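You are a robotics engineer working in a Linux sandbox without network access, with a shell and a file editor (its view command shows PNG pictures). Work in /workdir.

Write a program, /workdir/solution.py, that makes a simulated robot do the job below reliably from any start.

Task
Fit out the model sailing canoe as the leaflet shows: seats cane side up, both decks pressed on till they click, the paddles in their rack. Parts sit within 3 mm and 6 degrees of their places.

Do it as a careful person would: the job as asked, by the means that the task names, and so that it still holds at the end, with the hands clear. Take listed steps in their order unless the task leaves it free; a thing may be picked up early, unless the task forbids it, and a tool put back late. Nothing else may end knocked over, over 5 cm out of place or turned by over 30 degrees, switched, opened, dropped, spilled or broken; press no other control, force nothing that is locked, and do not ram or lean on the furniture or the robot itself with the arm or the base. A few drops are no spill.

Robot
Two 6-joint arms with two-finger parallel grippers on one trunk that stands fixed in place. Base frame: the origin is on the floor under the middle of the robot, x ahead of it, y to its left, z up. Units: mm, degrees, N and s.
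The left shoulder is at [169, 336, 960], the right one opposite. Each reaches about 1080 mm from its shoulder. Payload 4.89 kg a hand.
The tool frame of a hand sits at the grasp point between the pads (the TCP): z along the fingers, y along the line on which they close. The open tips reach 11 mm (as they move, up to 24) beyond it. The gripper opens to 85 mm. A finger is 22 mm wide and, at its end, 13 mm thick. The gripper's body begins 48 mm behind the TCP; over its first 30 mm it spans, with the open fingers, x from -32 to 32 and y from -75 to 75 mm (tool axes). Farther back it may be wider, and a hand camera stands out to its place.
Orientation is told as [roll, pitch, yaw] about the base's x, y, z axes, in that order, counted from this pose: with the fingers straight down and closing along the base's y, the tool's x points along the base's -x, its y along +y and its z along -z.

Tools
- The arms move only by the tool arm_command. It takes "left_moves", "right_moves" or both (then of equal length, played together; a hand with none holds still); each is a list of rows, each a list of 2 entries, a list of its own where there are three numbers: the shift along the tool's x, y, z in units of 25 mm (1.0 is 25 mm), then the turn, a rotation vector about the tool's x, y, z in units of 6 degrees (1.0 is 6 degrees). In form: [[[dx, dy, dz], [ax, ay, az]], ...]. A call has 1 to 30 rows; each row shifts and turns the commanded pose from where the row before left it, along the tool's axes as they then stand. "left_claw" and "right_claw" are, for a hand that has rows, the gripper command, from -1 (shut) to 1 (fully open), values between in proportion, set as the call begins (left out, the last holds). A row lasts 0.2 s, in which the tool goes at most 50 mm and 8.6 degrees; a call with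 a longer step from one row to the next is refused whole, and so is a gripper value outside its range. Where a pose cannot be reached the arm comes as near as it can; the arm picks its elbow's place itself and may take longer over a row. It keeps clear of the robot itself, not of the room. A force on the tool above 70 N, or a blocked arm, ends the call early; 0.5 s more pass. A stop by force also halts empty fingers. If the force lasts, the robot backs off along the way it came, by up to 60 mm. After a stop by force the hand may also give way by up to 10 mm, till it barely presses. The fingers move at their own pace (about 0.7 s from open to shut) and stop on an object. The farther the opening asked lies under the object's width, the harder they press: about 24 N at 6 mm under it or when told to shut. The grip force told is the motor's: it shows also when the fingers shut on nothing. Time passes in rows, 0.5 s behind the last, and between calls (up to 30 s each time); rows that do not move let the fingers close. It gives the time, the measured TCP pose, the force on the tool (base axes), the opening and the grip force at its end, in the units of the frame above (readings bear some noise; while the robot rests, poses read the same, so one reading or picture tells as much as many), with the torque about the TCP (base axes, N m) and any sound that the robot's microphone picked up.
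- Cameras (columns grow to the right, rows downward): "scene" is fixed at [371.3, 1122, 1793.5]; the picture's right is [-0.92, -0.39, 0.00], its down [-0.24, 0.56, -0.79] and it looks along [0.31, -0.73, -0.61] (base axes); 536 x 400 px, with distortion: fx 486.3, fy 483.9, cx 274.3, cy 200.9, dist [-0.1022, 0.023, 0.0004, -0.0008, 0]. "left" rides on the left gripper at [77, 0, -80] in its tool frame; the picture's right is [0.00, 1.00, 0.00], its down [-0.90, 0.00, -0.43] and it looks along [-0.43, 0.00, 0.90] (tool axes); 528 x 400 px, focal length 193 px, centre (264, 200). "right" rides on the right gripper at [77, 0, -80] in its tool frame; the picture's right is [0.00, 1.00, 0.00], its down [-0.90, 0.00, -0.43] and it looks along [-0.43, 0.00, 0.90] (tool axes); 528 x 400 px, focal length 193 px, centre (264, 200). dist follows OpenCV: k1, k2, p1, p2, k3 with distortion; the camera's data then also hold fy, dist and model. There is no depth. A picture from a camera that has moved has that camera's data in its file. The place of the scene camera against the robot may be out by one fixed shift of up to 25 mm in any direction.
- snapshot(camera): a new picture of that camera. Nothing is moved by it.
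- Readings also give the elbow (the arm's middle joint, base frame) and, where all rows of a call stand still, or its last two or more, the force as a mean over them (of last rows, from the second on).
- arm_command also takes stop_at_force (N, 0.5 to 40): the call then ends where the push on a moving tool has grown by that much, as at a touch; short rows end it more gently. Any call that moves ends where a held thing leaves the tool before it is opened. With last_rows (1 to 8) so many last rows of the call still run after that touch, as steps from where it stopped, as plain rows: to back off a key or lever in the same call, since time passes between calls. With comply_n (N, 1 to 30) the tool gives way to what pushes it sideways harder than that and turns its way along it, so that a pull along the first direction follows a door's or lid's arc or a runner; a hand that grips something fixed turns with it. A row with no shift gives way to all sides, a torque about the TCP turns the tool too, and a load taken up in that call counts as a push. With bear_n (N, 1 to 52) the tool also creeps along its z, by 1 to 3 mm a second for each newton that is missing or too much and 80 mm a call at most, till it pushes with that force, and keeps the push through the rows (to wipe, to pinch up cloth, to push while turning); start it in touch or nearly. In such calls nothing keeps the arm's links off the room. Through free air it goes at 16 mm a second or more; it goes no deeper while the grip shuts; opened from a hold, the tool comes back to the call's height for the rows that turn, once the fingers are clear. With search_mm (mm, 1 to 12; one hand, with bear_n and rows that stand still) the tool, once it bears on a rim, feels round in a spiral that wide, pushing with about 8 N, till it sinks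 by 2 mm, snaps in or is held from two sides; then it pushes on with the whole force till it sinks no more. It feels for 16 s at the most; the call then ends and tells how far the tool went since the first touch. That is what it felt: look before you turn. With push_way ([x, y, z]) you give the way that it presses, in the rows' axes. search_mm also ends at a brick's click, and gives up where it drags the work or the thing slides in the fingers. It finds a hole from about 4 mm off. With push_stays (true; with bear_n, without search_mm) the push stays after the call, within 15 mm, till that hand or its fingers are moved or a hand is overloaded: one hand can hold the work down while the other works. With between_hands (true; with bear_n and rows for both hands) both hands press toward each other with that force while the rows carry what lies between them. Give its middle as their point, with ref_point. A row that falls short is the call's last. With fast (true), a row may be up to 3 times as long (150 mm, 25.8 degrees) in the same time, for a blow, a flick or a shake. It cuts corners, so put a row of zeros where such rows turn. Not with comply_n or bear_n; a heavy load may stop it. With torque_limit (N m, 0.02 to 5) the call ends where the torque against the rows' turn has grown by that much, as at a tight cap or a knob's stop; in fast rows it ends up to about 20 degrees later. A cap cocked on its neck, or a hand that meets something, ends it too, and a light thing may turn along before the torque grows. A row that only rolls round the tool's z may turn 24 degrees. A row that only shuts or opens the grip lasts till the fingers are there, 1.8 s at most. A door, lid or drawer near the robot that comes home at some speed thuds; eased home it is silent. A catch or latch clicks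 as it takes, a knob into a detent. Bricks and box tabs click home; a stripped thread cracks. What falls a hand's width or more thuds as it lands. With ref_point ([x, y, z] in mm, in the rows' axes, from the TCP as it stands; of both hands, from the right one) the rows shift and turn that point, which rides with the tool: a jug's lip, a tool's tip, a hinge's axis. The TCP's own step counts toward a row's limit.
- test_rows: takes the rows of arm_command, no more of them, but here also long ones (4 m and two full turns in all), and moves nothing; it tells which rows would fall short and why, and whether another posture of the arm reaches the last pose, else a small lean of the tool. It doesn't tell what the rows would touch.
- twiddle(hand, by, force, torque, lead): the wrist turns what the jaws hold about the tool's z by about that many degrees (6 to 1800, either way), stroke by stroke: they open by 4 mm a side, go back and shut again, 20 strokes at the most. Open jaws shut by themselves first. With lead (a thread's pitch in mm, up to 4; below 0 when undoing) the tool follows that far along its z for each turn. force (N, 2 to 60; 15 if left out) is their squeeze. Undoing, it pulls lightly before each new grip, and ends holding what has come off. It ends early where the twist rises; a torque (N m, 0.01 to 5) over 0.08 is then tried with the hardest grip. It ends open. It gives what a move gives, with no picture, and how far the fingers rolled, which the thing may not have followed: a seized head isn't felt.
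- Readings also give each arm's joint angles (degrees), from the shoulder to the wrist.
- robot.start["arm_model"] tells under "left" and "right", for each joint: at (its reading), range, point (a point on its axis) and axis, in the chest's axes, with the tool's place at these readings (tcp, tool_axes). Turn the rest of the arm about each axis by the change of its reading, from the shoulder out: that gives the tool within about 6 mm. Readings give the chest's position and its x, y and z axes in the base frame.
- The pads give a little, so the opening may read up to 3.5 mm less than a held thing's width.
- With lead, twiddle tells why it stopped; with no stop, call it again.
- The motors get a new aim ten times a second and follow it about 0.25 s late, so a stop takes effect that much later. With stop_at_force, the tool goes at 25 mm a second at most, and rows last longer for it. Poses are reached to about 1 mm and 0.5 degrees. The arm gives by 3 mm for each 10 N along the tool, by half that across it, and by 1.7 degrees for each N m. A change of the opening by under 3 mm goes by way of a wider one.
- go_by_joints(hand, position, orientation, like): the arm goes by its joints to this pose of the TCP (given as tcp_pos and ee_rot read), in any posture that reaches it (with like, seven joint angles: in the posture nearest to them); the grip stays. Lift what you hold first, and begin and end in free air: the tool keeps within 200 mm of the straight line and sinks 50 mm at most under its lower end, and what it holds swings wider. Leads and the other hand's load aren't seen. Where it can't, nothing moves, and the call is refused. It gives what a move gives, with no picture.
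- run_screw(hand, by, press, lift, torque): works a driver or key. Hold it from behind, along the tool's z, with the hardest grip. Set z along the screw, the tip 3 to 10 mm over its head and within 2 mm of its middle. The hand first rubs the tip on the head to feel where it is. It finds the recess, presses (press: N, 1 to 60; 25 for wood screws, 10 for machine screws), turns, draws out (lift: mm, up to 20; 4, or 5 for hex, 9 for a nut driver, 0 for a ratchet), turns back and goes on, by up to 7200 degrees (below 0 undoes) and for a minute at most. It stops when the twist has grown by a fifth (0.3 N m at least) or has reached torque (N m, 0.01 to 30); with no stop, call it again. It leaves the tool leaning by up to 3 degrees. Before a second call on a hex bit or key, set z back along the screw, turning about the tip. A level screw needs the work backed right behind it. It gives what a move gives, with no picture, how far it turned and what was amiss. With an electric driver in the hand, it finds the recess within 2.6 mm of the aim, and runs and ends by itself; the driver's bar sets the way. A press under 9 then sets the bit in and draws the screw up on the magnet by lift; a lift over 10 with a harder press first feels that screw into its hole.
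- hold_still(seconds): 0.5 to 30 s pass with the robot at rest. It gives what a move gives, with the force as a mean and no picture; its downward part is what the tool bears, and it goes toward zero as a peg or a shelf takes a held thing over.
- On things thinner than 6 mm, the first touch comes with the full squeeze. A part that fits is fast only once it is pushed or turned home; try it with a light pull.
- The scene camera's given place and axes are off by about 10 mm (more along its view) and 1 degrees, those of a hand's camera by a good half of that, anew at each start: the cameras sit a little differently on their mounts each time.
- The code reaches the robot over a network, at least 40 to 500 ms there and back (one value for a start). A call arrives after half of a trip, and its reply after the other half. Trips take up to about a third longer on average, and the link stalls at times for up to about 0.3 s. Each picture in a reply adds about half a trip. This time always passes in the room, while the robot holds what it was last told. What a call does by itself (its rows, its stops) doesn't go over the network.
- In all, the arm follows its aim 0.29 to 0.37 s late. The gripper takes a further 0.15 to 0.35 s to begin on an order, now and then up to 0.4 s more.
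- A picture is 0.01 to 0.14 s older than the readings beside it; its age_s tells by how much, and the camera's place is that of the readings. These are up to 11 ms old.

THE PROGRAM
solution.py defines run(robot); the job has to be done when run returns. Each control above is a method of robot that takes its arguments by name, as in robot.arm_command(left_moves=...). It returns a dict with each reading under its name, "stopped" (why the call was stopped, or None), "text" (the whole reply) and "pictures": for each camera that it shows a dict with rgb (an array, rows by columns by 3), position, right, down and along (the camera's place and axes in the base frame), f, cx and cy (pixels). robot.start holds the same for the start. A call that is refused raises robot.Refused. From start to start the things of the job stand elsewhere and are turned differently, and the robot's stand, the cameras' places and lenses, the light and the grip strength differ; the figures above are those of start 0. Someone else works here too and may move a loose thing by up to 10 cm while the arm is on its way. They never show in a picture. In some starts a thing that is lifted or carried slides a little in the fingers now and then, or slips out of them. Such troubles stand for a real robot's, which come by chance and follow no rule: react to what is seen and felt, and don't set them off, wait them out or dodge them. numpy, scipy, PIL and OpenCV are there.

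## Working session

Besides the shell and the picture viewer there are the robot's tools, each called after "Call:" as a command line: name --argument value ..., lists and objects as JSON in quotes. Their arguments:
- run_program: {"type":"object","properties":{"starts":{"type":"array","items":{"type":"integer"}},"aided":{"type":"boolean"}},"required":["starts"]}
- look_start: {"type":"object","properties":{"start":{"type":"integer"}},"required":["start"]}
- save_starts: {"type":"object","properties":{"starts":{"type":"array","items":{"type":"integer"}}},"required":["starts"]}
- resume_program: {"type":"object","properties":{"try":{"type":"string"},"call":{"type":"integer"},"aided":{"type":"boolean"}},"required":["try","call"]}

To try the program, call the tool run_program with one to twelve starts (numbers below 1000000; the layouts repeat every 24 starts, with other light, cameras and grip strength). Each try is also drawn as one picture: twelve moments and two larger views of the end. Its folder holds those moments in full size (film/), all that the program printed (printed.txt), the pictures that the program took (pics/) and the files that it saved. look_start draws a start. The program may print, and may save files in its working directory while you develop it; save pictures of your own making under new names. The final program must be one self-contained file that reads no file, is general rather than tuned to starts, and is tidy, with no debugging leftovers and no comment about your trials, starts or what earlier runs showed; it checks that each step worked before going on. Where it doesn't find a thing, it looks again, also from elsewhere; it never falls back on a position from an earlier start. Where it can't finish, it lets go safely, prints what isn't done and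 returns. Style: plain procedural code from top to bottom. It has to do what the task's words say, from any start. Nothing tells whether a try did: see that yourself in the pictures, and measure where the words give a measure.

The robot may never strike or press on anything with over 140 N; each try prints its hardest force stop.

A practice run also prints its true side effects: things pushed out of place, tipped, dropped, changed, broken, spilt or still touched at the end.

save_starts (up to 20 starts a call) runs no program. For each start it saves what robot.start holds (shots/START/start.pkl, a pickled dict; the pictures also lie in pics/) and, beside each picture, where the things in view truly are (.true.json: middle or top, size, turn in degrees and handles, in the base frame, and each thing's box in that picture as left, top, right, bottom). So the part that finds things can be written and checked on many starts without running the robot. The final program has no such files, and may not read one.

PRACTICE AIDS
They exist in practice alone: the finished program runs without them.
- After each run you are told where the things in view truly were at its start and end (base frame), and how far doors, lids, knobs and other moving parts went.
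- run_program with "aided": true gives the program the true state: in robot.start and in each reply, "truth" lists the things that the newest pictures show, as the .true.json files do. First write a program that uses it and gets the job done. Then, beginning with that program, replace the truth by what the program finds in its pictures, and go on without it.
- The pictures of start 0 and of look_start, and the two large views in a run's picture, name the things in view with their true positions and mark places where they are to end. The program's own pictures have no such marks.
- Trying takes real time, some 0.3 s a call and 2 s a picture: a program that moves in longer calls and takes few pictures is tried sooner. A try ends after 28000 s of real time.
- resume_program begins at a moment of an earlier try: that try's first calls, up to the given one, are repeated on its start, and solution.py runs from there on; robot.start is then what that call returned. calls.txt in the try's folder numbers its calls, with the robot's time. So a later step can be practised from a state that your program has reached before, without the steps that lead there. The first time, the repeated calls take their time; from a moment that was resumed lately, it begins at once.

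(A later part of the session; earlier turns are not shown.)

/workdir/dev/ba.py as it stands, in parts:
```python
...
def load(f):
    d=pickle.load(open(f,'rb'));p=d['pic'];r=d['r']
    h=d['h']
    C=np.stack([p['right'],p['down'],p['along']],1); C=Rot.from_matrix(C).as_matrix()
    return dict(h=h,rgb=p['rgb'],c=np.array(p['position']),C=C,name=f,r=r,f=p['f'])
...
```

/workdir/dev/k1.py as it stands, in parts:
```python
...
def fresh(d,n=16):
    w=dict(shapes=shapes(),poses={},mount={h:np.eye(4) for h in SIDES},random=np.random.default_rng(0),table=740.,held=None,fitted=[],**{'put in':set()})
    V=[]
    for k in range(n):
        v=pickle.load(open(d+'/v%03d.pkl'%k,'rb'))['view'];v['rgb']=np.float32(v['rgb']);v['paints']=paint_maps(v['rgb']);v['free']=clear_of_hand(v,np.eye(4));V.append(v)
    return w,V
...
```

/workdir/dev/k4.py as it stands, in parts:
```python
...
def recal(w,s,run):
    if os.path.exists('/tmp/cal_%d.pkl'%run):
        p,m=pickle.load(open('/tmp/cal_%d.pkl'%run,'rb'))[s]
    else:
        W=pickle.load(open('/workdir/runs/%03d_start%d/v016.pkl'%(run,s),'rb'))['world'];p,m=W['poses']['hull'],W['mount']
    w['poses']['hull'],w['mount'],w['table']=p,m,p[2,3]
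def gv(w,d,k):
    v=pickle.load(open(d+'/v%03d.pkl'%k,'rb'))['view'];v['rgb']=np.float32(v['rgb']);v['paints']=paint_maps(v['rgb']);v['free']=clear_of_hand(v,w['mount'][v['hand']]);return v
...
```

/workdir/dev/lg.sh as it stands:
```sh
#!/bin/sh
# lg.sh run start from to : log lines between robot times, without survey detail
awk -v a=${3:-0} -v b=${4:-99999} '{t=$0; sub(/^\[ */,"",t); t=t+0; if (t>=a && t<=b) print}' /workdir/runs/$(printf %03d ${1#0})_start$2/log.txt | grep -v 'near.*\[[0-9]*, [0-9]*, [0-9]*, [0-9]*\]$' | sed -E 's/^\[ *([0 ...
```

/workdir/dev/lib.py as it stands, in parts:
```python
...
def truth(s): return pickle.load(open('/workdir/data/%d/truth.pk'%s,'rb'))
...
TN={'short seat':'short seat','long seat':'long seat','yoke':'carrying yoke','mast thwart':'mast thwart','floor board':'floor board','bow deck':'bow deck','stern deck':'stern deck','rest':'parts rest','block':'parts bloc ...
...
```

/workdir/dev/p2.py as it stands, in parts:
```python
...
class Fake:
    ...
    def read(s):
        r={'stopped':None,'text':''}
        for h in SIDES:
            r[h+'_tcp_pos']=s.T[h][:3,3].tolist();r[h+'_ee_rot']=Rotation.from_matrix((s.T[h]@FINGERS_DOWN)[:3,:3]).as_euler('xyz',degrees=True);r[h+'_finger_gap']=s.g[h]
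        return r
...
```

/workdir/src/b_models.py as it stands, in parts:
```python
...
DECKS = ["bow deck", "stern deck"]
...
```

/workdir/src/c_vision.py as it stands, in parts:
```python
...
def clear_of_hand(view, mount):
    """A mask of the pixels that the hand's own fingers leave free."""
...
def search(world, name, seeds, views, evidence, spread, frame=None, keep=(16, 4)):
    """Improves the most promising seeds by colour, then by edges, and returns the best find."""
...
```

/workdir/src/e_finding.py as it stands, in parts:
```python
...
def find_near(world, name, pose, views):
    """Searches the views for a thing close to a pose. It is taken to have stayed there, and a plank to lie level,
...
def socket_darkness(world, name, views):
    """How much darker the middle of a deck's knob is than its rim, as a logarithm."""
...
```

```bash
cd /workdir && for s in 25 29 31 33 34 35; do echo "== $s"; W=170 dev/lg.sh 19 $s | awk '/near aft paddle/ && !f {f=1} f' | grep -v ' hull True' | head -42; done | cut -c1-170 | head -150
```

```text
== 25
1188 p147] near aft paddle [ 925.6 -357.8 745.9] hd 4 tilt 2 moved 0.8/1.0 met 0.56 col 0.20 [145, 146]
1222 p155] survey: missing []
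1258 p158] near aft paddle [ 925.6 -357.5 745.8] hd 4 tilt 2 moved 0.6/1.1 met 0.66 col 0.32 [155, 156, 157]
1258 p158] plan aft paddle ('right', 'cost 0.2 w 8 open 20', ([ 924. , -351.6, 888.7, -1.6, -11.8, 4.2]), 'to', ([780.3, 12.2, 903.6, 11.9, -0.4, 88.2]))
1271 p160] grip aft paddle change [-0.9 0.2 0.1 -0.1 -0.3 0.3] met 0.76 col 0.52 gap 7.7
1271 p160] take aft paddle gap 7.7
1277 p161] grip aft paddle change [ 0.1 0.6 -0. -0.1 0. 0.1] met 0.78 col 0.41 gap 7.7
1277 p161] aim [-0.4 -0.1 0.1 0. -0. -0. ]
1280 p162] grip aft paddle change [-0. 0.1 0. -0. -0. 0. ] met 0.81 col 0.48 gap 7.7
1280 p162] aim [-0.3 0.1 0.2 0. -0. -0. ]
1289 p162] bear 3 {} off [-0.3 -0.1 0.3 0. -0.2 -0.1] F [-0.02, -0.07, 0.79] 
1294 p162] insert
1310 p164] seated aft paddle [-0. 0. 1.2 -1.1 -2.3 0.6] met 0.66 col 0.59 [162, 163]
1310 p164] ===== aft paddle 233 MB
1326 p166] near fore paddle [ 923.5 -316.9 745.5] hd 5 tilt 3 moved 0.6/1.1 met 0.60 col 0.24 [164, 165]
1361 p174] survey: missing []
1392 p177] near fore paddle [ 923.6 -316.7 745.7] hd 5 tilt 3 moved 0.5/0.7 met 0.62 col 0.33 [174, 175, 176]
1426 p185] survey: missing []
1468 p189] ** FAILED fore paddle 233 MB
== 29
== 31
917 p94] near aft paddle [ 889.3 -366.3 746. ] hd 1 tilt 2 moved 1.2/0.8 met 0.62 col 0.16 [92, 93]
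958 p102] survey: missing []
995 p105] near aft paddle [ 889.9 -366.5 745.2] hd 1 tilt 2 moved 1.2/1.1 met 0.56 col 0.27 [102, 103, 104]
1035 p113] survey: missing []
1083 p117] ** FAILED aft paddle 233 MB
== 33
529 p74] near aft paddle [ 874. -224.5 746.1] hd 6 tilt 2 moved 0.9/0.6 met 0.71 col 0.36 [72, 73]
529 p74] plan aft paddle ('right', 'cost 0.8 w 18 open 30', ([ 873.5, -224.3, 889.6, 22. , 2.3, 96.5]), 'to', ([775.1, 171.8, 904.9, 0. , -24.2, 0.1]))
543 p76] grip aft paddle change [ 0.2 -1.5 0.1 0.3 0. -0.1] met 0.85 col 0.59 gap 18.0
543 p76] take aft paddle gap 18.0
550 p77] grip aft paddle change [ 0.1 0.8 0.1 -0.2 -0. 0.2] met 0.72 col 0.21 gap 18.0
550 p77] aim [ 0.4 -0.1 0. 0. 0. -0. ]
553 p78] grip aft paddle change [ 0.1 -0.4 0. 0.1 0. -0.1] met 0.75 col 0.10 gap 18.0
553 p78] aim [ 0.3 -0.3 -0. 0. 0. -0. ]
564 p78] bear 3 {} off [-0.4 -0.1 5.5 0. -0.1 0.1] F [-0.03, -0.08, 1.24] 
582 p78] ! right ['bear_n', 'search_mm'] ['the right tool went since the first touch: [-0.6, 0.9, -0.9]'] gap 18.0 [775.8, 173.2, 907.5]
582 p78] bear 5 {'search_mm': 2} off [-1.1 1. 0.6 -0.2 -0.1 -0.2] F [-0.03, -0.23, 4.72] 
587 p78] insert
604 p80] seated aft paddle [ 0. -0. -1.3 -0.1 2.7 1.5] met 0.57 col 0.39 [78, 79]
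604 p80] ===== aft paddle 233 MB
620 p82] near fore paddle [ 870.6 -184.5 746.3] hd 6 tilt 3 moved 0.4/1.2 met 0.59 col 0.25 [80, 81]
654 p90] survey: missing []
689 p93] near fore paddle [ 870.7 -184.8 745.8] hd 6 tilt 3 moved 0.4/0.5 met 0.71 col 0.33 [90, 91, 92]
689 p93] plan fore paddle ('right', 'cost 0.2 w 18 open 30', ([ 870.6, -178.7, 888.5, 8.6, 1.2, 96.1]), 'to', ([777.5, 107.8, 904.3, 0. , -12.2, 0.1]))
702 p95] grip fore paddle change [-1. 0.3 0.3 -0.5 -0.5 0.1] met 0.78 col 0.59 gap 18.0
702 p95] take fore paddle gap 18.0
709 p96] grip fore paddle change [-0.6 0.2 0.1 -0. -0.2 0. ] met 0.87 col 0.29 gap 18.0
709 p96] aim [ 0.3 -0.1 -0.1 0. 0. 0. ]
712 p97] grip fore paddle change [ 0.1 -0.1 0. 0. 0. -0. ] met 0.86 col 0.26 gap 18.0
712 p97] aim [ 0.2 -0.3 -0.1 0. 0. 0. ]
719 p97] bear 3 {} off [ 0.2 -0.8 -0.9 0.2 0. -0. ] F [-0.04, 0.01, 0.75] 
724 p97] insert
740 p99] seated fore paddle [ 0. -0. -1.1 0.1 2.5 1. ] met 0.59 col 0.42 [97, 98]
740 p99] ===== fore paddle 233 MB
752 p101] near mast [ 866. -140.4 746.6] hd 97 tilt 3 moved 0.8/0.5 met 0.89 col 0.51 [99, 100]
752 p101] plan mast ('right', 'cost 0.2 w 8 open 20', ([ 863. , -128.9, 943.3, -1.9, -12.2, 7.5]), 'to', ([695.5, -58.3, 977.7, 0. , -12.2, 0.1]))
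767 p103] grip mast change [ 0.6 -0.8 -0. 0.2 0.1 0.3] met 0.85 col 0.59 gap 8.0
767 p103] take mast gap 8.0
771 p104] grip mast change [ 0.4 -0.2 -0.1 -0. 0.1 -0.1] met 0.85 col 0.51 gap 8.0
771 p104] aim [ 0.3 -0. 0. -0. 0. -0. ]
774 p105] grip mast change [-0.1 0.2 0. -0.1 -0. -0. ] met 0.89 col 0.51 gap 8.0
774 p105] aim [ 0.1 0.1 0. 0. -0. 0. ]
786 p105] bear 3 {} off [ 0.6 -0.3 9.1 -0. 0.2 -0.2] F [-0.05, 0.04, 0.01] 
804 p105] ! right ['bear_n', 'search_mm'] ['the right tool went since the first touch: [-0.1, 1.5, -0.8]'] gap 8.0 [695.7, -56.2, 976.0]
804 p105] bear 5 {'search_mm': 2} off [ 0.7 1.4 -1.7 0.1 -0.1 -1. ] F [-0.02, -0.08, 4.46] 
808 p105] insert
817 p107] seated mast [ 0. 0. -2. -1. 0.2 5.2] met 0.44 col 0.38 [105, 106]
817 p107] near mast [699.2 -59.6 780.1] hd 95 tilt 3 moved 3.1/6.9 met 0.78 col 0.45 [105, 106]
== 34
== 35
```

```bash
cd /workdir && ls runs/019_start25 | grep -v '^v[0-9]'; cat runs/019_start25/printed.txt | tail -30; ls start0 start0/pics; python3 - <<'E'
import json,glob
f=sorted(glob.glob('/workdir/shots/0/pics/*.true.json'))
print(f)
d=json.load(open(f[0]))
print(json.dumps(d)[:3000])
E
```

```text
calls.txt
film
film.png
log.txt
pics
printed.txt
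solution.py
Not fitted: fore paddle, mast, pennant
start0:
pics

start0/pics:
000_left.json
000_left.png
000_right.json
000_right.png
000_scene.json
000_scene.png
['/workdir/shots/0/pics/000_left.true.json', '/workdir/shots/0/pics/000_right.true.json', '/workdir/shots/0/pics/000_scene.true.json']
{"time_s": 0.0, "things": [{"name": "short seat", "centre": [967.0, 407.0, 748.0], "size": [26.0, 63.0, 8.0], "yaw": -2.0, "tilt": 21, "foot_top_z": [740.0, 757.0], "box": [184, 346, 207, 350]}, {"name": "carrying yoke", "centre": [918.0, 244.0, 760.0], "size": [14.0, 86.0, 8.0], "yaw": -91.0, "tilt": 0, "foot_top_z": [756.0, 764.0]}, {"name": "long seat", "centre": [916.0, 186.0, 760.0], "size": [26.0, 79.0, 8.0], "yaw": -91.0, "tilt": 0, "foot_top_z": [756.0, 764.0]}, {"name": "mast thwart", "centre": [828.0, 408.0, 744.0], "size": [20.0, 61.0, 8.0], "yaw": 172.0, "tilt": 0, "foot_top_z": [740.0, 748.0], "box": [176, 314, 200, 323]}, {"name": "floor board", "centre": [937.0, -67.0, 744.0], "size": [150.0, 26.0, 9.0], "yaw": -46.0, "tilt": 0, "foot_top_z": [740.0, 749.0], "box": [22, 339, 43, 355]}, {"name": "mast", "centre": [904.0, -250.0, 838.0], "size": [108.0, 8.0, 190.0], "yaw": -73.0, "tilt": 4, "foot_top_z": [740.0, 936.0]}, {"name": "pennant", "centre": [962.0, -443.0, 783.0], "size": [37.0, 6.0, 75.0], "yaw": 107.0, "tilt": 2, "foot_top_z": [745.0, 821.0]}, {"name": "paddle", "centre": [932.0, -344.0, 811.0], "size": [24.0, 8.0, 131.0], "yaw": 17.0, "tilt": 2, "foot_top_z": [746.0, 877.0]}, {"name": "paddle", "centre": [944.0, -383.0, 811.0], "size": [24.0, 8.0, 131.0], "yaw": 17.0, "tilt": 2, "foot_top_z": [746.0, 877.0]}, {"name": "bow deck", "centre": [749.0, -311.0, 752.0], "size": [56.0, 62.0, 24.0], "yaw": -83.0, "tilt": 0, "foot_top_z": [740.0, 764.0]}, {"name":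 "stern deck", "centre": [737.0, 325.0, 752.0], "size": [56.0, 62.0, 24.0], "yaw": -76.0, "tilt": 0, "foot_top_z": [740.0, 764.0], "box": [132, 289, 140, 296]}]}
```

```bash
cd /workdir/dev && export OMP_NUM_THREADS=1 OPENBLAS_NUM_THREADS=1; ls /tmp/cal_19.pkl; cat k1.py | head -20; time python3 k6.py 19
```

```text
/tmp/cal_19.pkl
from lib import *
TY={25:-90,28:10,29:10,31:-40,32:-40,33:60,34:60,35:10}
def fresh(d,n=16):
    w=dict(shapes=shapes(),poses={},mount={h:np.eye(4) for h in SIDES},random=np.random.default_rng(0),table=740.,held=None,fitted=[],**{'put in':set()})
    V=[]
    for k in range(n):
        v=pickle.load(open(d+'/v%03d.pkl'%k,'rb'))['view'];v['rgb']=np.float32(v['rgb']);v['paints']=paint_maps(v['rgb']);v['free']=clear_of_hand(v,np.eye(4));V.append(v)
    return w,V
def show(t,s,w,p,m): print(s,t,difference(p,shift(698,TY[s],740)),'met %.2f'%m,*[difference(x,np.eye(4)) for x in w['mount'].values()])
if __name__=='__main__':
  for s in TY:
    w,V=fresh('/workdir/runs/019_start%d'%s);t=time.time()
    p,m,c=find(w,'hull',V[:8]);show('find',s,w,p,m)
    p=shift(*p[:2,3],740)@turn('z',heading(p))
    SP=np.array([10,10,1,.02,.02,3])
    p,m=fit_edges(w,'hull',p,V[:8],SP,reaches=(12,9,6,4,3),calibrate=True);show('far ',s,w,p,m)
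    p=shift(*p[:2,3],740)@turn('z',heading(p))
    p,m=fit_edges(w,'hull',p,V,SP,reaches=(9,6,4,3,2,2),calibrate=True);show('all ',s,w,p,m)
    print('    ',np.array([fit_edges(w,'hull',p,[v],SP/1000,reaches=(2,))[1] for v in V]),'%.0fs'%(time.time()-t))
25 floor board true 0.75/0.93 neg 0.55/0.69 0.56/0.72 0.27/0.29 | hover 0.84/0.86 0.69/0.78 0.65/0.63 0.49/0.29
25 short seat  true 0.79/0.90 neg 0.13/-0.16 0.20/-0.04 0.42/0.02 0.33/-0.30 0.33/0.08 | hover 0.83/0.94 0.68/0.71 0.62/0.49 0.46/0.44
25 yoke        true 0.79/0.77 neg 0.37/0.30 0.73/0.46 0.48/0.43 0.16/-0.22 | hover 0.82/0.91 0.62/0.72 0.62/0.72 0.19/-0.08
25 long seat   true 0.83/0.83 neg 0.13/-0.24 0.15/-0.08 0.26/-0.05 0.29/0.31 | hover 0.89/0.90 0.73/0.72 0.59/0.68 0.45/0.42
25 mast thwart true 0.86/0.87 neg 0.23/-0.18 0.11/-0.30 | hover 0.84/0.82 0.59/0.69 0.51/0.59 0.29/0.36
25 bow deck    true 0.75/0.76 neg 0.14/-0.16 0.10/-0.08 0.13/-0.34 | hover 0.62/0.54 0.38/0.34 0.17/-0.20 0.32/0.22
25 stern deck  true 0.82/0.78 neg 0.11/-0.10 0.12/-0.08 0.15/-0.07 | hover 0.83/0.70 0.30/0.34 0.23/0.04 0.41/0.37
25 aft paddle  true 0.71/0.41 neg 0.30/0.23 0.29/0.06 0.15/-0.10 0.25/0.11 0.21/-0.13
25 fore paddle true 0.75/0.42 neg 0.45/0.25 0.09/-0.30 0.18/-0.18
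31 floor board true 0.69/0.90 neg  | hover 0.81/0.89 0.65/0.81 0.63/0.66 0.50/0.33
31 short seat  true 0.67/0.90 neg 0.08/-0.20 0.30/0.44 0.31/0.09 0.39/0.45 | hover 0.92/0.58 0.68/0.37 0.59/0.20 0.47/0.21
31 yoke        true 0.68/0.76 neg 0.32/0.25 0.20/0.07 0.29/0.43
31 long seat   true 0.83/0.90 neg 0.11/-0.12 0.26/0.42 0.27/0.25 0.15/-0.10 0.53/0.75 | hover 0.74/0.85 0.67/0.72 0.64/0.57 0.37/0.34
31 mast thwart true 0.76/0.84 neg 0.17/-0.17 0.13/-0.30 0.15/-0.13 | hover 0.82/0.77 0.53/0.66 0.55/0.51 0.24/0.35
31 bow deck    true 0.66/0.68 neg  | hover 0.72/0.64 0.30/0.24 0.25/-0.04 0.43/0.18
31 stern deck  true 0.83/0.73 neg 0.09/-0.30 0.11/-0.10 | hover 0.83/0.61 0.31/0.28 0.18/-0.03 0.39/0.37
31 aft paddle  true 0.72/0.43 neg 0.53/0.29 0.12/-0.02 0.40/0.24 0.41/0.39 0.16/0.00
33 floor board true 0.72/0.85 neg 0.28/-0.00 0.40/0.31 0.49/0.63 | hover 0.82/0.89 0.69/0.79 0.65/0.68 0.50/0.31
33 short seat  true 0.86/0.92 neg 0.54/0.79 0.49/0.76 0.49/0.56 | hover 0.78/0.87 0.63/0.69 0.49/0.45 0.44/0.39
33 yoke        true 0.77/0.84 neg 0.43/0.13 0.19/-0.18 | hover 0.88/0.90 0.69/0.71 0.70/0.72 0.25/-0.07
33 long seat   true 0.84/0.86 neg 0.14/-0.09 0.31/0.04 0.15/-0.06 0.15/-0.21 | hover 0.88/0.83 0.65/0.70 0.56/0.58 0.45/0.28
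33 mast thwart true 0.83/0.86 neg 0.16/-0.15 0.21/0.11 0.10/-0.30 0.14/-0.08 0.51/0.57 | hover 0.84/0.83 0.62/0.67 0.52/0.52 0.27/0.36
33 bow deck    true 0.80/0.77 neg 0.11/-0.30 0.09/-0.31 | hover 0.76/0.77 0.42/0.48 0.25/0.04 0.44/0.33
33 stern deck  true 0.85/0.75 neg 0.24/0.39 0.20/-0.15 0.12/-0.06 0.26/0.41 | hover 0.85/0.69 0.37/0.37 0.22/0.00 0.44/0.41
33 aft paddle  true 0.80/0.62 neg 0.65/0.58 0.09/-0.26 0.08/-0.25 0.46/0.23 0.79/0.61 | hover 0.75/0.74 0.26/0.21 0.23/-0.32 0.48/0.66
33 fore paddle true 0.68/0.56 neg 0.18/-0.29 0.11/0.04 0.36/0.35 0.28/-0.25 0.21/-0.07
33 mast        true 0.89/0.50 neg 0.24/0.21 0.26/0.14 0.26/0.14 0.18/0.02 0.57/0.30 | hover 0.90/0.73 0.51/0.20 0.26/0.28 0.66/0.01
34 floor board true 0.73/0.94 neg 0.42/0.50 0.32/0.07 0.24/0.15 0.17/-0.00 0.20/0.24 | hover 0.82/0.92 0.73/0.84 0.68/0.66 0.49/0.32
34 yoke        true 0.72/0.82 neg 0.41/0.22 0.66/0.50 0.54/0.38 0.17/-0.30 | hover 0.82/0.89 0.63/0.69 0.67/0.70 0.24/-0.01
34 long seat   true 0.81/0.89 neg 0.33/0.08 0.20/-0.04 | hover 0.86/0.83 0.71/0.71 0.59/0.64 0.48/0.34
29 floor board true 0.86/0.92 neg 0.61/0.65 0.69/0.73 0.67/0.68 0.68/0.74 | hover 0.85/0.93 0.72/0.82 0.67/0.75 0.53/0.30
29 short seat  true 0.80/0.82 neg 0.14/-0.31 0.25/-0.14 0.17/-0.30 0.15/-0.07 | hover 0.88/0.75 0.67/0.55 0.54/0.46 0.55/0.41
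29 yoke        true 0.84/0.81 neg 0.62/0.51 0.61/0.50 0.44/0.17 0.29/-0.12 | hover 0.81/0.92 0.71/0.69 0.68/0.73 0.27/0.05
29 long seat   true 0.76/0.85 neg 0.42/0.11 0.35/0.07 0.26/-0.14 0.55/0.45 | hover 0.80/0.77 0.68/0.70 0.61/0.67 0.52/0.26
real	1m17.852s
user	2m16.607s
sys	0m0.802s
```

```bash
cd /workdir/dev && export OMP_NUM_THREADS=1 OPENBLAS_NUM_THREADS=1; python3 - <<'E'
from lib import *
import collections
PP=pickle.load(open('poses.pkl','rb'))
R=collections.defaultdict(list)
for s in range(24):
    H=PP[s]['hull'][:3,3]
    for n,p in PP[s].items(): R[n].append(p[:3,3]-H)
    T=truth(s)
    for k,t in T.items():
        if k not in TN.values() and k not in('paddle','mast','pennant'): R['*'+k].append(np.array(t['centre'])-H)
for n,a in R.items(): a=np.array(a);print(n,len(a),a.min(0),a.max(0))
E
```

```text
short seat 24 [-19.35  60.39   2.83] [270.09 445.87  20.62]
long seat 24 [168.06 142.43  19.54] [276.75 217.86  20.43]
yoke 24 [169.74 200.2   18.98] [261.25 275.89  20.08]
mast thwart 24 [ 20.42 -15.98   3.4 ] [287.72 430.75  13.96]
floor board 24 [ 132.91 -305.41    3.99] [308.06 147.37   4.77]
bow deck 24 [ -44.07 -407.79    0.54] [ 348.54 -142.51    1.39]
stern deck 24 [-40.82 -33.45   0.16] [348.13 416.27   1.32]
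rest 24 [169.19 244.87  -0.07] [249.02 320.87   1.81]
block 24 [ 149.41 -361.72   -0.89] [ 240.09 -211.33    0.29]
leaflet 24 [370.76 -37.81  -0.86] [467.12 163.74   0.2 ]
hull 24 [0. 0. 0.] [0. 0. 0.]
mast 24 [ 148.02 -318.63    4.51] [ 249.93 -167.3     6.23]
fore paddle 24 [ 149.38 -361.8     4.36] [ 239.68 -211.25    5.42]
aft paddle 24 [ 149.03 -401.35    3.12] [ 236.93 -250.8     5.43]
pennant 24 [ 145.51 -443.72    4.19] [ 247.49 -293.72    5.71]
*paddle-344.0 2 [ 183.78 -354.05   70.24] [ 201.03 -303.6    70.5 ]
*paddle-383.0 1 [ 195.78 -393.05   70.24] [ 195.78 -393.05   70.24]
*wooden triangle 24 [ 105.7  -535.57    7.01] [ 106.38 -534.6     8.11]
*wooden square 24 [ 181.7  -640.57    7.01] [ 182.38 -639.6     8.11]
*wooden circle 23 [  51.7  -650.57    7.01] [  52.38 -649.6     8.11]
*wooden oblong 11 [ 181.7  -770.57    7.24] [ 182.38 -769.65    7.85]
*paddle-313.0 1 [ 225.2  -222.92   70.84] [ 225.2  -222.92   70.84]
*paddle-354.0 1 [ 228.2  -263.92   70.84] [ 228.2  -263.92   70.84]
*paddle-409.0 1 [ 154.9  -268.73   70.02] [ 154.9  -268.73   70.02]
*paddle-450.0 1 [ 155.9  -309.73   70.02] [ 155.9  -309.73   70.02]
*paddle-385.0 1 [ 205.03 -344.6    70.5 ] [ 205.03 -344.6    70.5 ]
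*paddle-302.0 1 [ 237.7  -311.81   70.53] [ 237.7  -311.81   70.53]
*paddle-343.0 1 [ 233.7  -352.81   70.53] [ 233.7  -352.81   70.53]
*paddle-257.0 1 [ 149.38 -267.31   70.85] [ 149.38 -267.31   70.85]
*paddle-298.0 1 [ 150.38 -308.31   70.85] [ 150.38 -308.31   70.85]
*paddle-338.0 1 [ 200.29 -297.73   70.55] [ 200.29 -297.73   70.55]
*paddle-379.0 1 [ 200.29 -338.73   70.55] [ 200.29 -338.73   70.55]
*paddle-323.0 1 [ 190.1  -283.25   70.48] [ 190.1  -283.25   70.48]
*paddle-364.0 1 [ 191.1  -324.25   70.48] [ 191.1  -324.25   70.48]
*paddle-349.0 2 [ 150.28 -359.57   70.72] [ 172.19 -308.87   71.11]
*paddle-390.0 1 [ 151.28 -349.87   71.11] [ 151.28 -349.87   71.11]
*paddle-181.0 1 [ 170.94 -241.16   70.53] [ 170.94 -241.16   70.53]
*paddle-222.0 1 [ 174.94 -282.16   70.53] [ 174.94 -282.16   70.53]
*paddle-248.0 1 [ 188.86 -307.86   70.74] [ 188.86 -307.86   70.74]
*paddle-289.0 2 [ 183.86 -348.86   70.74] [ 187.13 -248.83   70.78]
*paddle-290.0 1 [ 197.85 -299.81   70.57] [ 197.85 -299.81   70.57]
*paddle-331.0 2 [ 177.99 -341.28   70.36] [ 195.85 -340.81   70.57]
*paddle-415.0 1 [ 214.02 -324.97   70.43] [ 214.02 -324.97   70.43]
*paddle-454.0 1 [ 225.02 -363.97   70.43] [ 225.02 -363.97   70.43]
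*paddle-389.0 1 [ 162.19 -399.57   70.72] [ 162.19 -399.57   70.72]
*paddle-249.0 1 [ 179.13 -208.83   70.78] [ 179.13 -208.83   70.78]
*paddle-441.0 1 [ 175.74 -351.13   70.01] [ 175.74 -351.13   70.01]
*paddle-482.0 1 [ 180.74 -392.13   70.01] [ 180.74 -392.13   70.01]
*paddle-316.0 1 [ 239.99 -275.62   70.21] [ 239.99 -275.62   70.21]
*paddle-357.0 1 [ 236.99 -316.62   70.21] [ 236.99 -316.62   70.21]
*paddle-217.0 1 [ 171.07 -277.17   70.34] [ 171.07 -277.17   70.34]
*paddle-258.0 1 [ 165.07 -318.17   70.34] [ 165.07 -318.17   70.34]
*paddle-294.0 1 [ 214.91 -303.65   70.64] [ 214.91 -303.65   70.64]
*paddle-332.0 1 [ 229.91 -341.65   70.64] [ 229.91 -341.65   70.64]
*paddle-363.0 1 [ 180.04 -322.85   70.64] [ 180.04 -322.85   70.64]
*paddle-403.0 1 [ 188.04 -362.85   70.64] [ 188.04 -362.85   70.64]
*paddle-372.0 1 [ 199.23 -331.76   70.67] [ 199.23 -331.76   70.67]
*paddle-412.0 1 [ 205.23 -371.76   70.67] [ 205.23 -371.76   70.67]
*paddle-311.0 1 [ 152.09 -321.11   70.64] [ 152.09 -321.11   70.64]
*paddle-352.0 1 [ 149.09 -362.11   70.64] [ 149.09 -362.11   70.64]
*paddle-292.0 1 [ 190.99 -302.28   70.36] [ 190.99 -302.28   70.36]
*paddle-339.0 1 [ 231.91 -299.35   70.3 ] [ 231.91 -299.35   70.3 ]
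*paddle-376.0 1 [ 212.91 -336.35   70.3 ] [ 212.91 -336.35   70.3 ]
```

```bash
cd /workdir/dev && export OMP_NUM_THREADS=1 OPENBLAS_NUM_THREADS=1; cat > k9.py <<'E'
from k4 import *
def one(s):
    d='/workdir/runs/%03d_start%d'%(run,s);w,V=fresh(d,8);recal(w,s,run);P=dict(PP[s%24]);o=[]
    for v in V: v['free']=clear_of_hand(v,w['mount'][v['hand']])
    w['poses']={**P,'hull':w['poses']['hull']}
    for n in DECKS:
        w['poses'][n]=find_near(w,n,P[n],V)[0];o.append('%s far %.2f'%(n,socket_darkness(w,n,V)))
    done=set();L=open(d+'/log.txt').read().split('\n')
    for i,l in enumerate(L):
        m=re.search(r'p(\d+)\] near ([a-z ]+) \[.*\[(\d+), (\d+)\]$',l)
        if m and m[2] not in done and m[2] in DECKS:
            n=m[2];done.add(n);C=[gv(w,d,int(m[3])),gv(w,d,int(m[4]))]
            w['poses'][n]=find_near(w,n,w['poses'][n],C)[0];o.append('%s close %.2f %.2f'%(n,*[socket_darkness(w,n,[v]) for v in C]))
    return '%d '%s+' | '.join(o)
with Pool(2) as p:
    for r in p.imap(one,[25,28,29,31,32,33,34,35]): print(r)
E
python3 k9.py 19; python3 p2.py 6 17
```

```text
25 bow deck far -0.00 | stern deck far 0.82 | bow deck close -0.00 0.02 | stern deck close 1.30 1.23
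28 bow deck far -0.01 | stern deck far 1.62
29 bow deck far 0.01 | stern deck far 1.29
31 bow deck far 0.07 | stern deck far 0.85 | bow deck close 0.01 -0.01 | stern deck close 1.16 1.12
32 bow deck far -0.03 | stern deck far 1.71
33 bow deck far 0.01 | stern deck far 1.16 | bow deck close -0.01 -0.01 | stern deck close 1.55 1.46
34 bow deck far 0.07 | stern deck far 0.70
35 bow deck far 0.04 | stern deck far 1.22
6 21s rows 1653 calls 94 **carry floor board
17 20s rows 1869 calls 110 shift floor board 4.8 w26 (3s) | shift mast thwart 3.1 w61 (1s)
```

```bash
cd /workdir && for s in 25 29 31 32 33 34 35; do echo "== $s"; W=190 dev/lg.sh 19 $s | awk '/plan (bow|stern) deck/ {f=1} /=====|FAILED/ {f=0} f' | grep -E 'bear|!|seated|insert' ; done | cut -c1-190 | head -70; grep -h "bear 3" runs/019_start*/log.txt | sed -E 's/.*off \[ *//; s/\].*F/ F/' | awk '{printf "%s ", $3} END {print ""}'
```

```text
== 25
521 p68] ! right ['stop_at_force'] ['heard: snap', "stopped in row 4 (right hand): the force on the tool changed by as much as was asked; the commanded pose now lies on the row's line, as fa
522 p68] ! right ['stop_at_force'] ['heard: pop'] gap 15.3 [695.3, -258.9, 857.8]
526 p69] ! right ['stop_at_force'] ["stopped in row 3 (right hand): the force on the tool changed by as much as was asked; the commanded pose now lies on the row's line, as far along as the 
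528 p69] ! right ['stop_at_force'] ["stopped in row 7 (right hand): the force on the tool changed by as much as was asked; the commanded pose now lies on the row's line, as far along as the 
596 p78] ! right ['stop_at_force'] ["stopped in row 6 (right hand): the force on the tool changed by as much as was asked; the commanded pose now lies on the row's line, as far along as the 
600 p78] ** insert failed
705 p95] ! right ['stop_at_force'] ['heard: snap', "stopped in row 4 (right hand): the force on the tool changed by as much as was asked; the commanded pose now lies on the row's line, as fa
707 p95] ! right ['stop_at_force'] ['heard: pop'] gap 16.0 [690.1, -265.8, 858.7]
710 p96] ! right ['stop_at_force'] ["stopped in row 3 (right hand): the force on the tool changed by as much as was asked; the commanded pose now lies on the row's line, as far along as the 
715 p97] ! right ['stop_at_force'] ["stopped in row 3 (right hand): the force on the tool changed by as much as was asked; the commanded pose now lies on the row's line, as far along as the 
716 p97] ! right ['stop_at_force'] ["stopped in row 4 (right hand): the force on the tool changed by as much as was asked; the commanded pose now lies on the row's line, as far along as the 
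723 p97] ! right ['stop_at_force'] ["stopped in row 12 (right hand): the force on the tool changed by as much as was asked; the commanded pose now lies on the row's line, as far along as the
728 p97] ** insert failed
836 p114] bear 3 {} off [-0.3 0.6 -2.2 0.1 -0.1 0.2] F [0.21, 0.88, 1.05] 
848 p114] ! right ['bear_n', 'search_mm'] ['the right tool went since the first touch: [-3.7, 4.6, -6.7]', 'stopped in row 5 (right hand): it sank and bears again, or is held from two sides;
848 p114] bear 5 {'search_mm': 2} off [-3.7 4.8 -9. 0.1 0.2 0.1] F [0.39, 2.34, 4.57] 
852 p114] bear 12 {} off [ -2.7 6.8 -11.3 0.5 0.1 0.2] F [-0.08, 6.48, 10.08] 
872 p116] bear 3 {} off [-0.2 -0. -4.9 0.2 -0.2 -0.1] F [-0.04, 0.0, -0.16] 
889 p116] ! right ['bear_n', 'search_mm'] ['the right tool went since the first touch: [0.6, -0.1, -2.0]'] gap 15.6 [688.4, -303.6, 854.9]
889 p116] bear 5 {'search_mm': 2} off [ 0.1 -0.3 -7.4 0.2 -0.1 1.7] F [-0.01, 0.21, 4.86] 
893 p116] bear 12 {} off [ 0.7 -1.1 -7.8 0.2 -0.3 0.7] F [-0.51, 0.65, 11.21] 
919 p118] bear 3 {} off [ 0.6 -0.4 -2.7 -0.2 0.3 -0.1] F [0.01, -0.06, -0.38] 
938 p118] ! right ['bear_n', 'search_mm'] ['the right tool went since the first touch: [0.2, 0.9, -1.1]'] gap 15.6 [688.9, -309.2, 849.6]
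938 p118] bear 5 {'search_mm': 2} off [ 0.8 0.2 -13.4 0.1 0.1 -1.4] F [-0.27, -0.6, 4.64] 
941 p118] bear 12 {} off [ 2. 0.3 -14. 0.5 -0.1 -0.7] F [-0.78, -0.6, 11.41] 
958 p118] ** insert failed
1086 p135] bear 3 {} off [-0.2 0.3 2. -0.2 -0.1 -0.2] F [0.7, 0.5, 1.68] 
1088 p135] ! right ['bear_n', 'search_mm'] ['the right tool went since the first touch: [-0.1, 0.6, -0.8]', 'heard: snap', 'stopped in row 5 (right hand): it sank and bears again, or is held
1088 p135] bear 5 {'search_mm': 2} off [-0.1 0.9 0.4 -0.4 0.3 0.2] F [0.98, 1.22, 4.02] click
1093 p135] insert
1102 p137] seated bow deck [-0.1 0. -0.3 1.1 -2.1 2.4] met 0.40 col 0.66 [135, 136]
1154 p143] ! left ['bear_n'] ['heard: snap'] gap 15.8 [700.5, 81.3, 848.1]
1154 p143] bear 3 {} off [ 0.5 -0. -0.4 0.3 0.1 0.2] F [-0.89, 1.89, 1.34] click
1159 p143] insert
1165 p145] seated stern deck [ 0.1 0. -0.6 -0.7 -0.1 0.1] met 0.80 col 0.64 [143, 144]
== 29
== 31
818 p82] ! right ['bear_n'] ['heard: snap'] gap 15.7 [694.3, -220.3, 849.0]
818 p82] bear 3 {} off [ 0.2 0.6 0.7 0.1 -0. -0.1] F [0.32, 1.12, 1.57] click
824 p82] insert
832 p84] seated bow deck [-0. 0. 0.4 -1. 0.4 0.4] met 0.56 col 0.66 [82, 83]
878 p90] bear 3 {} off [ 0.2 0.6 0.2 -0.1 0. -0.2] F [0.28, 0.59, 1.2] 
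879 p90] ! left ['bear_n', 'search_mm'] ['the left tool went since the first touch: [0.5, 0.4, -1.0]', 'heard: snap', 'stopped in row 5 (left hand): it sank and bears again, or is held from 
879 p90] bear 5 {'search_mm': 2} off [ 0.8 0.9 -0.7 -0.1 0.4 -0.1] F [0.66, 1.29, 3.49] click
885 p90] insert
892 p92] seated stern deck [ 0.1 0. -1.1 -1.1 1.7 -1.6] met 0.73 col 0.63 [90, 91]
== 32
== 33
438 p62] bear 3 {} off [ 0.4 0.1 1.1 -0.1 -0.2 0.2] F [1.62, -0.31, 1.23] 
442 p62] ! right ['bear_n', 'search_mm'] ['the right tool went since the first touch: [-0.9, -0.1, -1.5]', 'heard: snap', 'stopped in row 5 (right hand): it sank and bears again, or is held 
442 p62] bear 5 {'search_mm': 2} off [-0.4 -0.1 -0.6 -0.1 -0.5 0.2] F [-0.2, -1.01, 4.64] click
446 p62] insert
452 p64] seated bow deck [-0.1 0. -0.5 0.6 -0.2 0.3] met 0.67 col 0.69 [62, 63]
497 p70] ! left ['bear_n'] ['heard: snap'] gap 15.8 [697.8, 238.1, 847.8]
497 p70] bear 3 {} off [ 0. 0.3 -0.2 -0. -0. -0.1] F [-0.97, 0.96, 1.55] click
502 p70] insert
512 p72] seated stern deck [-0. 0. -0.1 -0.6 0.7 0.2] met 0.74 col 0.56 [70, 71]
== 34
== 35
0.3 1.3 2.5 4.4 2.9 3.6 -2.2 -4.9 -2.7 2. -0.4 0.3 -0.4 -8.4 0.3 -1.4 -2.9 2.4 -0.3 1.9 -0.7 -0.3 -9.4 11.8 0.5 2.7 7.2 2.5 5.7 4.9 5.4 0.7 0.2 2.7 -0.2 -0.8 0.4 1. 1.1 -0.2 5.5 -0.9 9.1 0.3 2. -0.5 -8.4 -0.5 
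```

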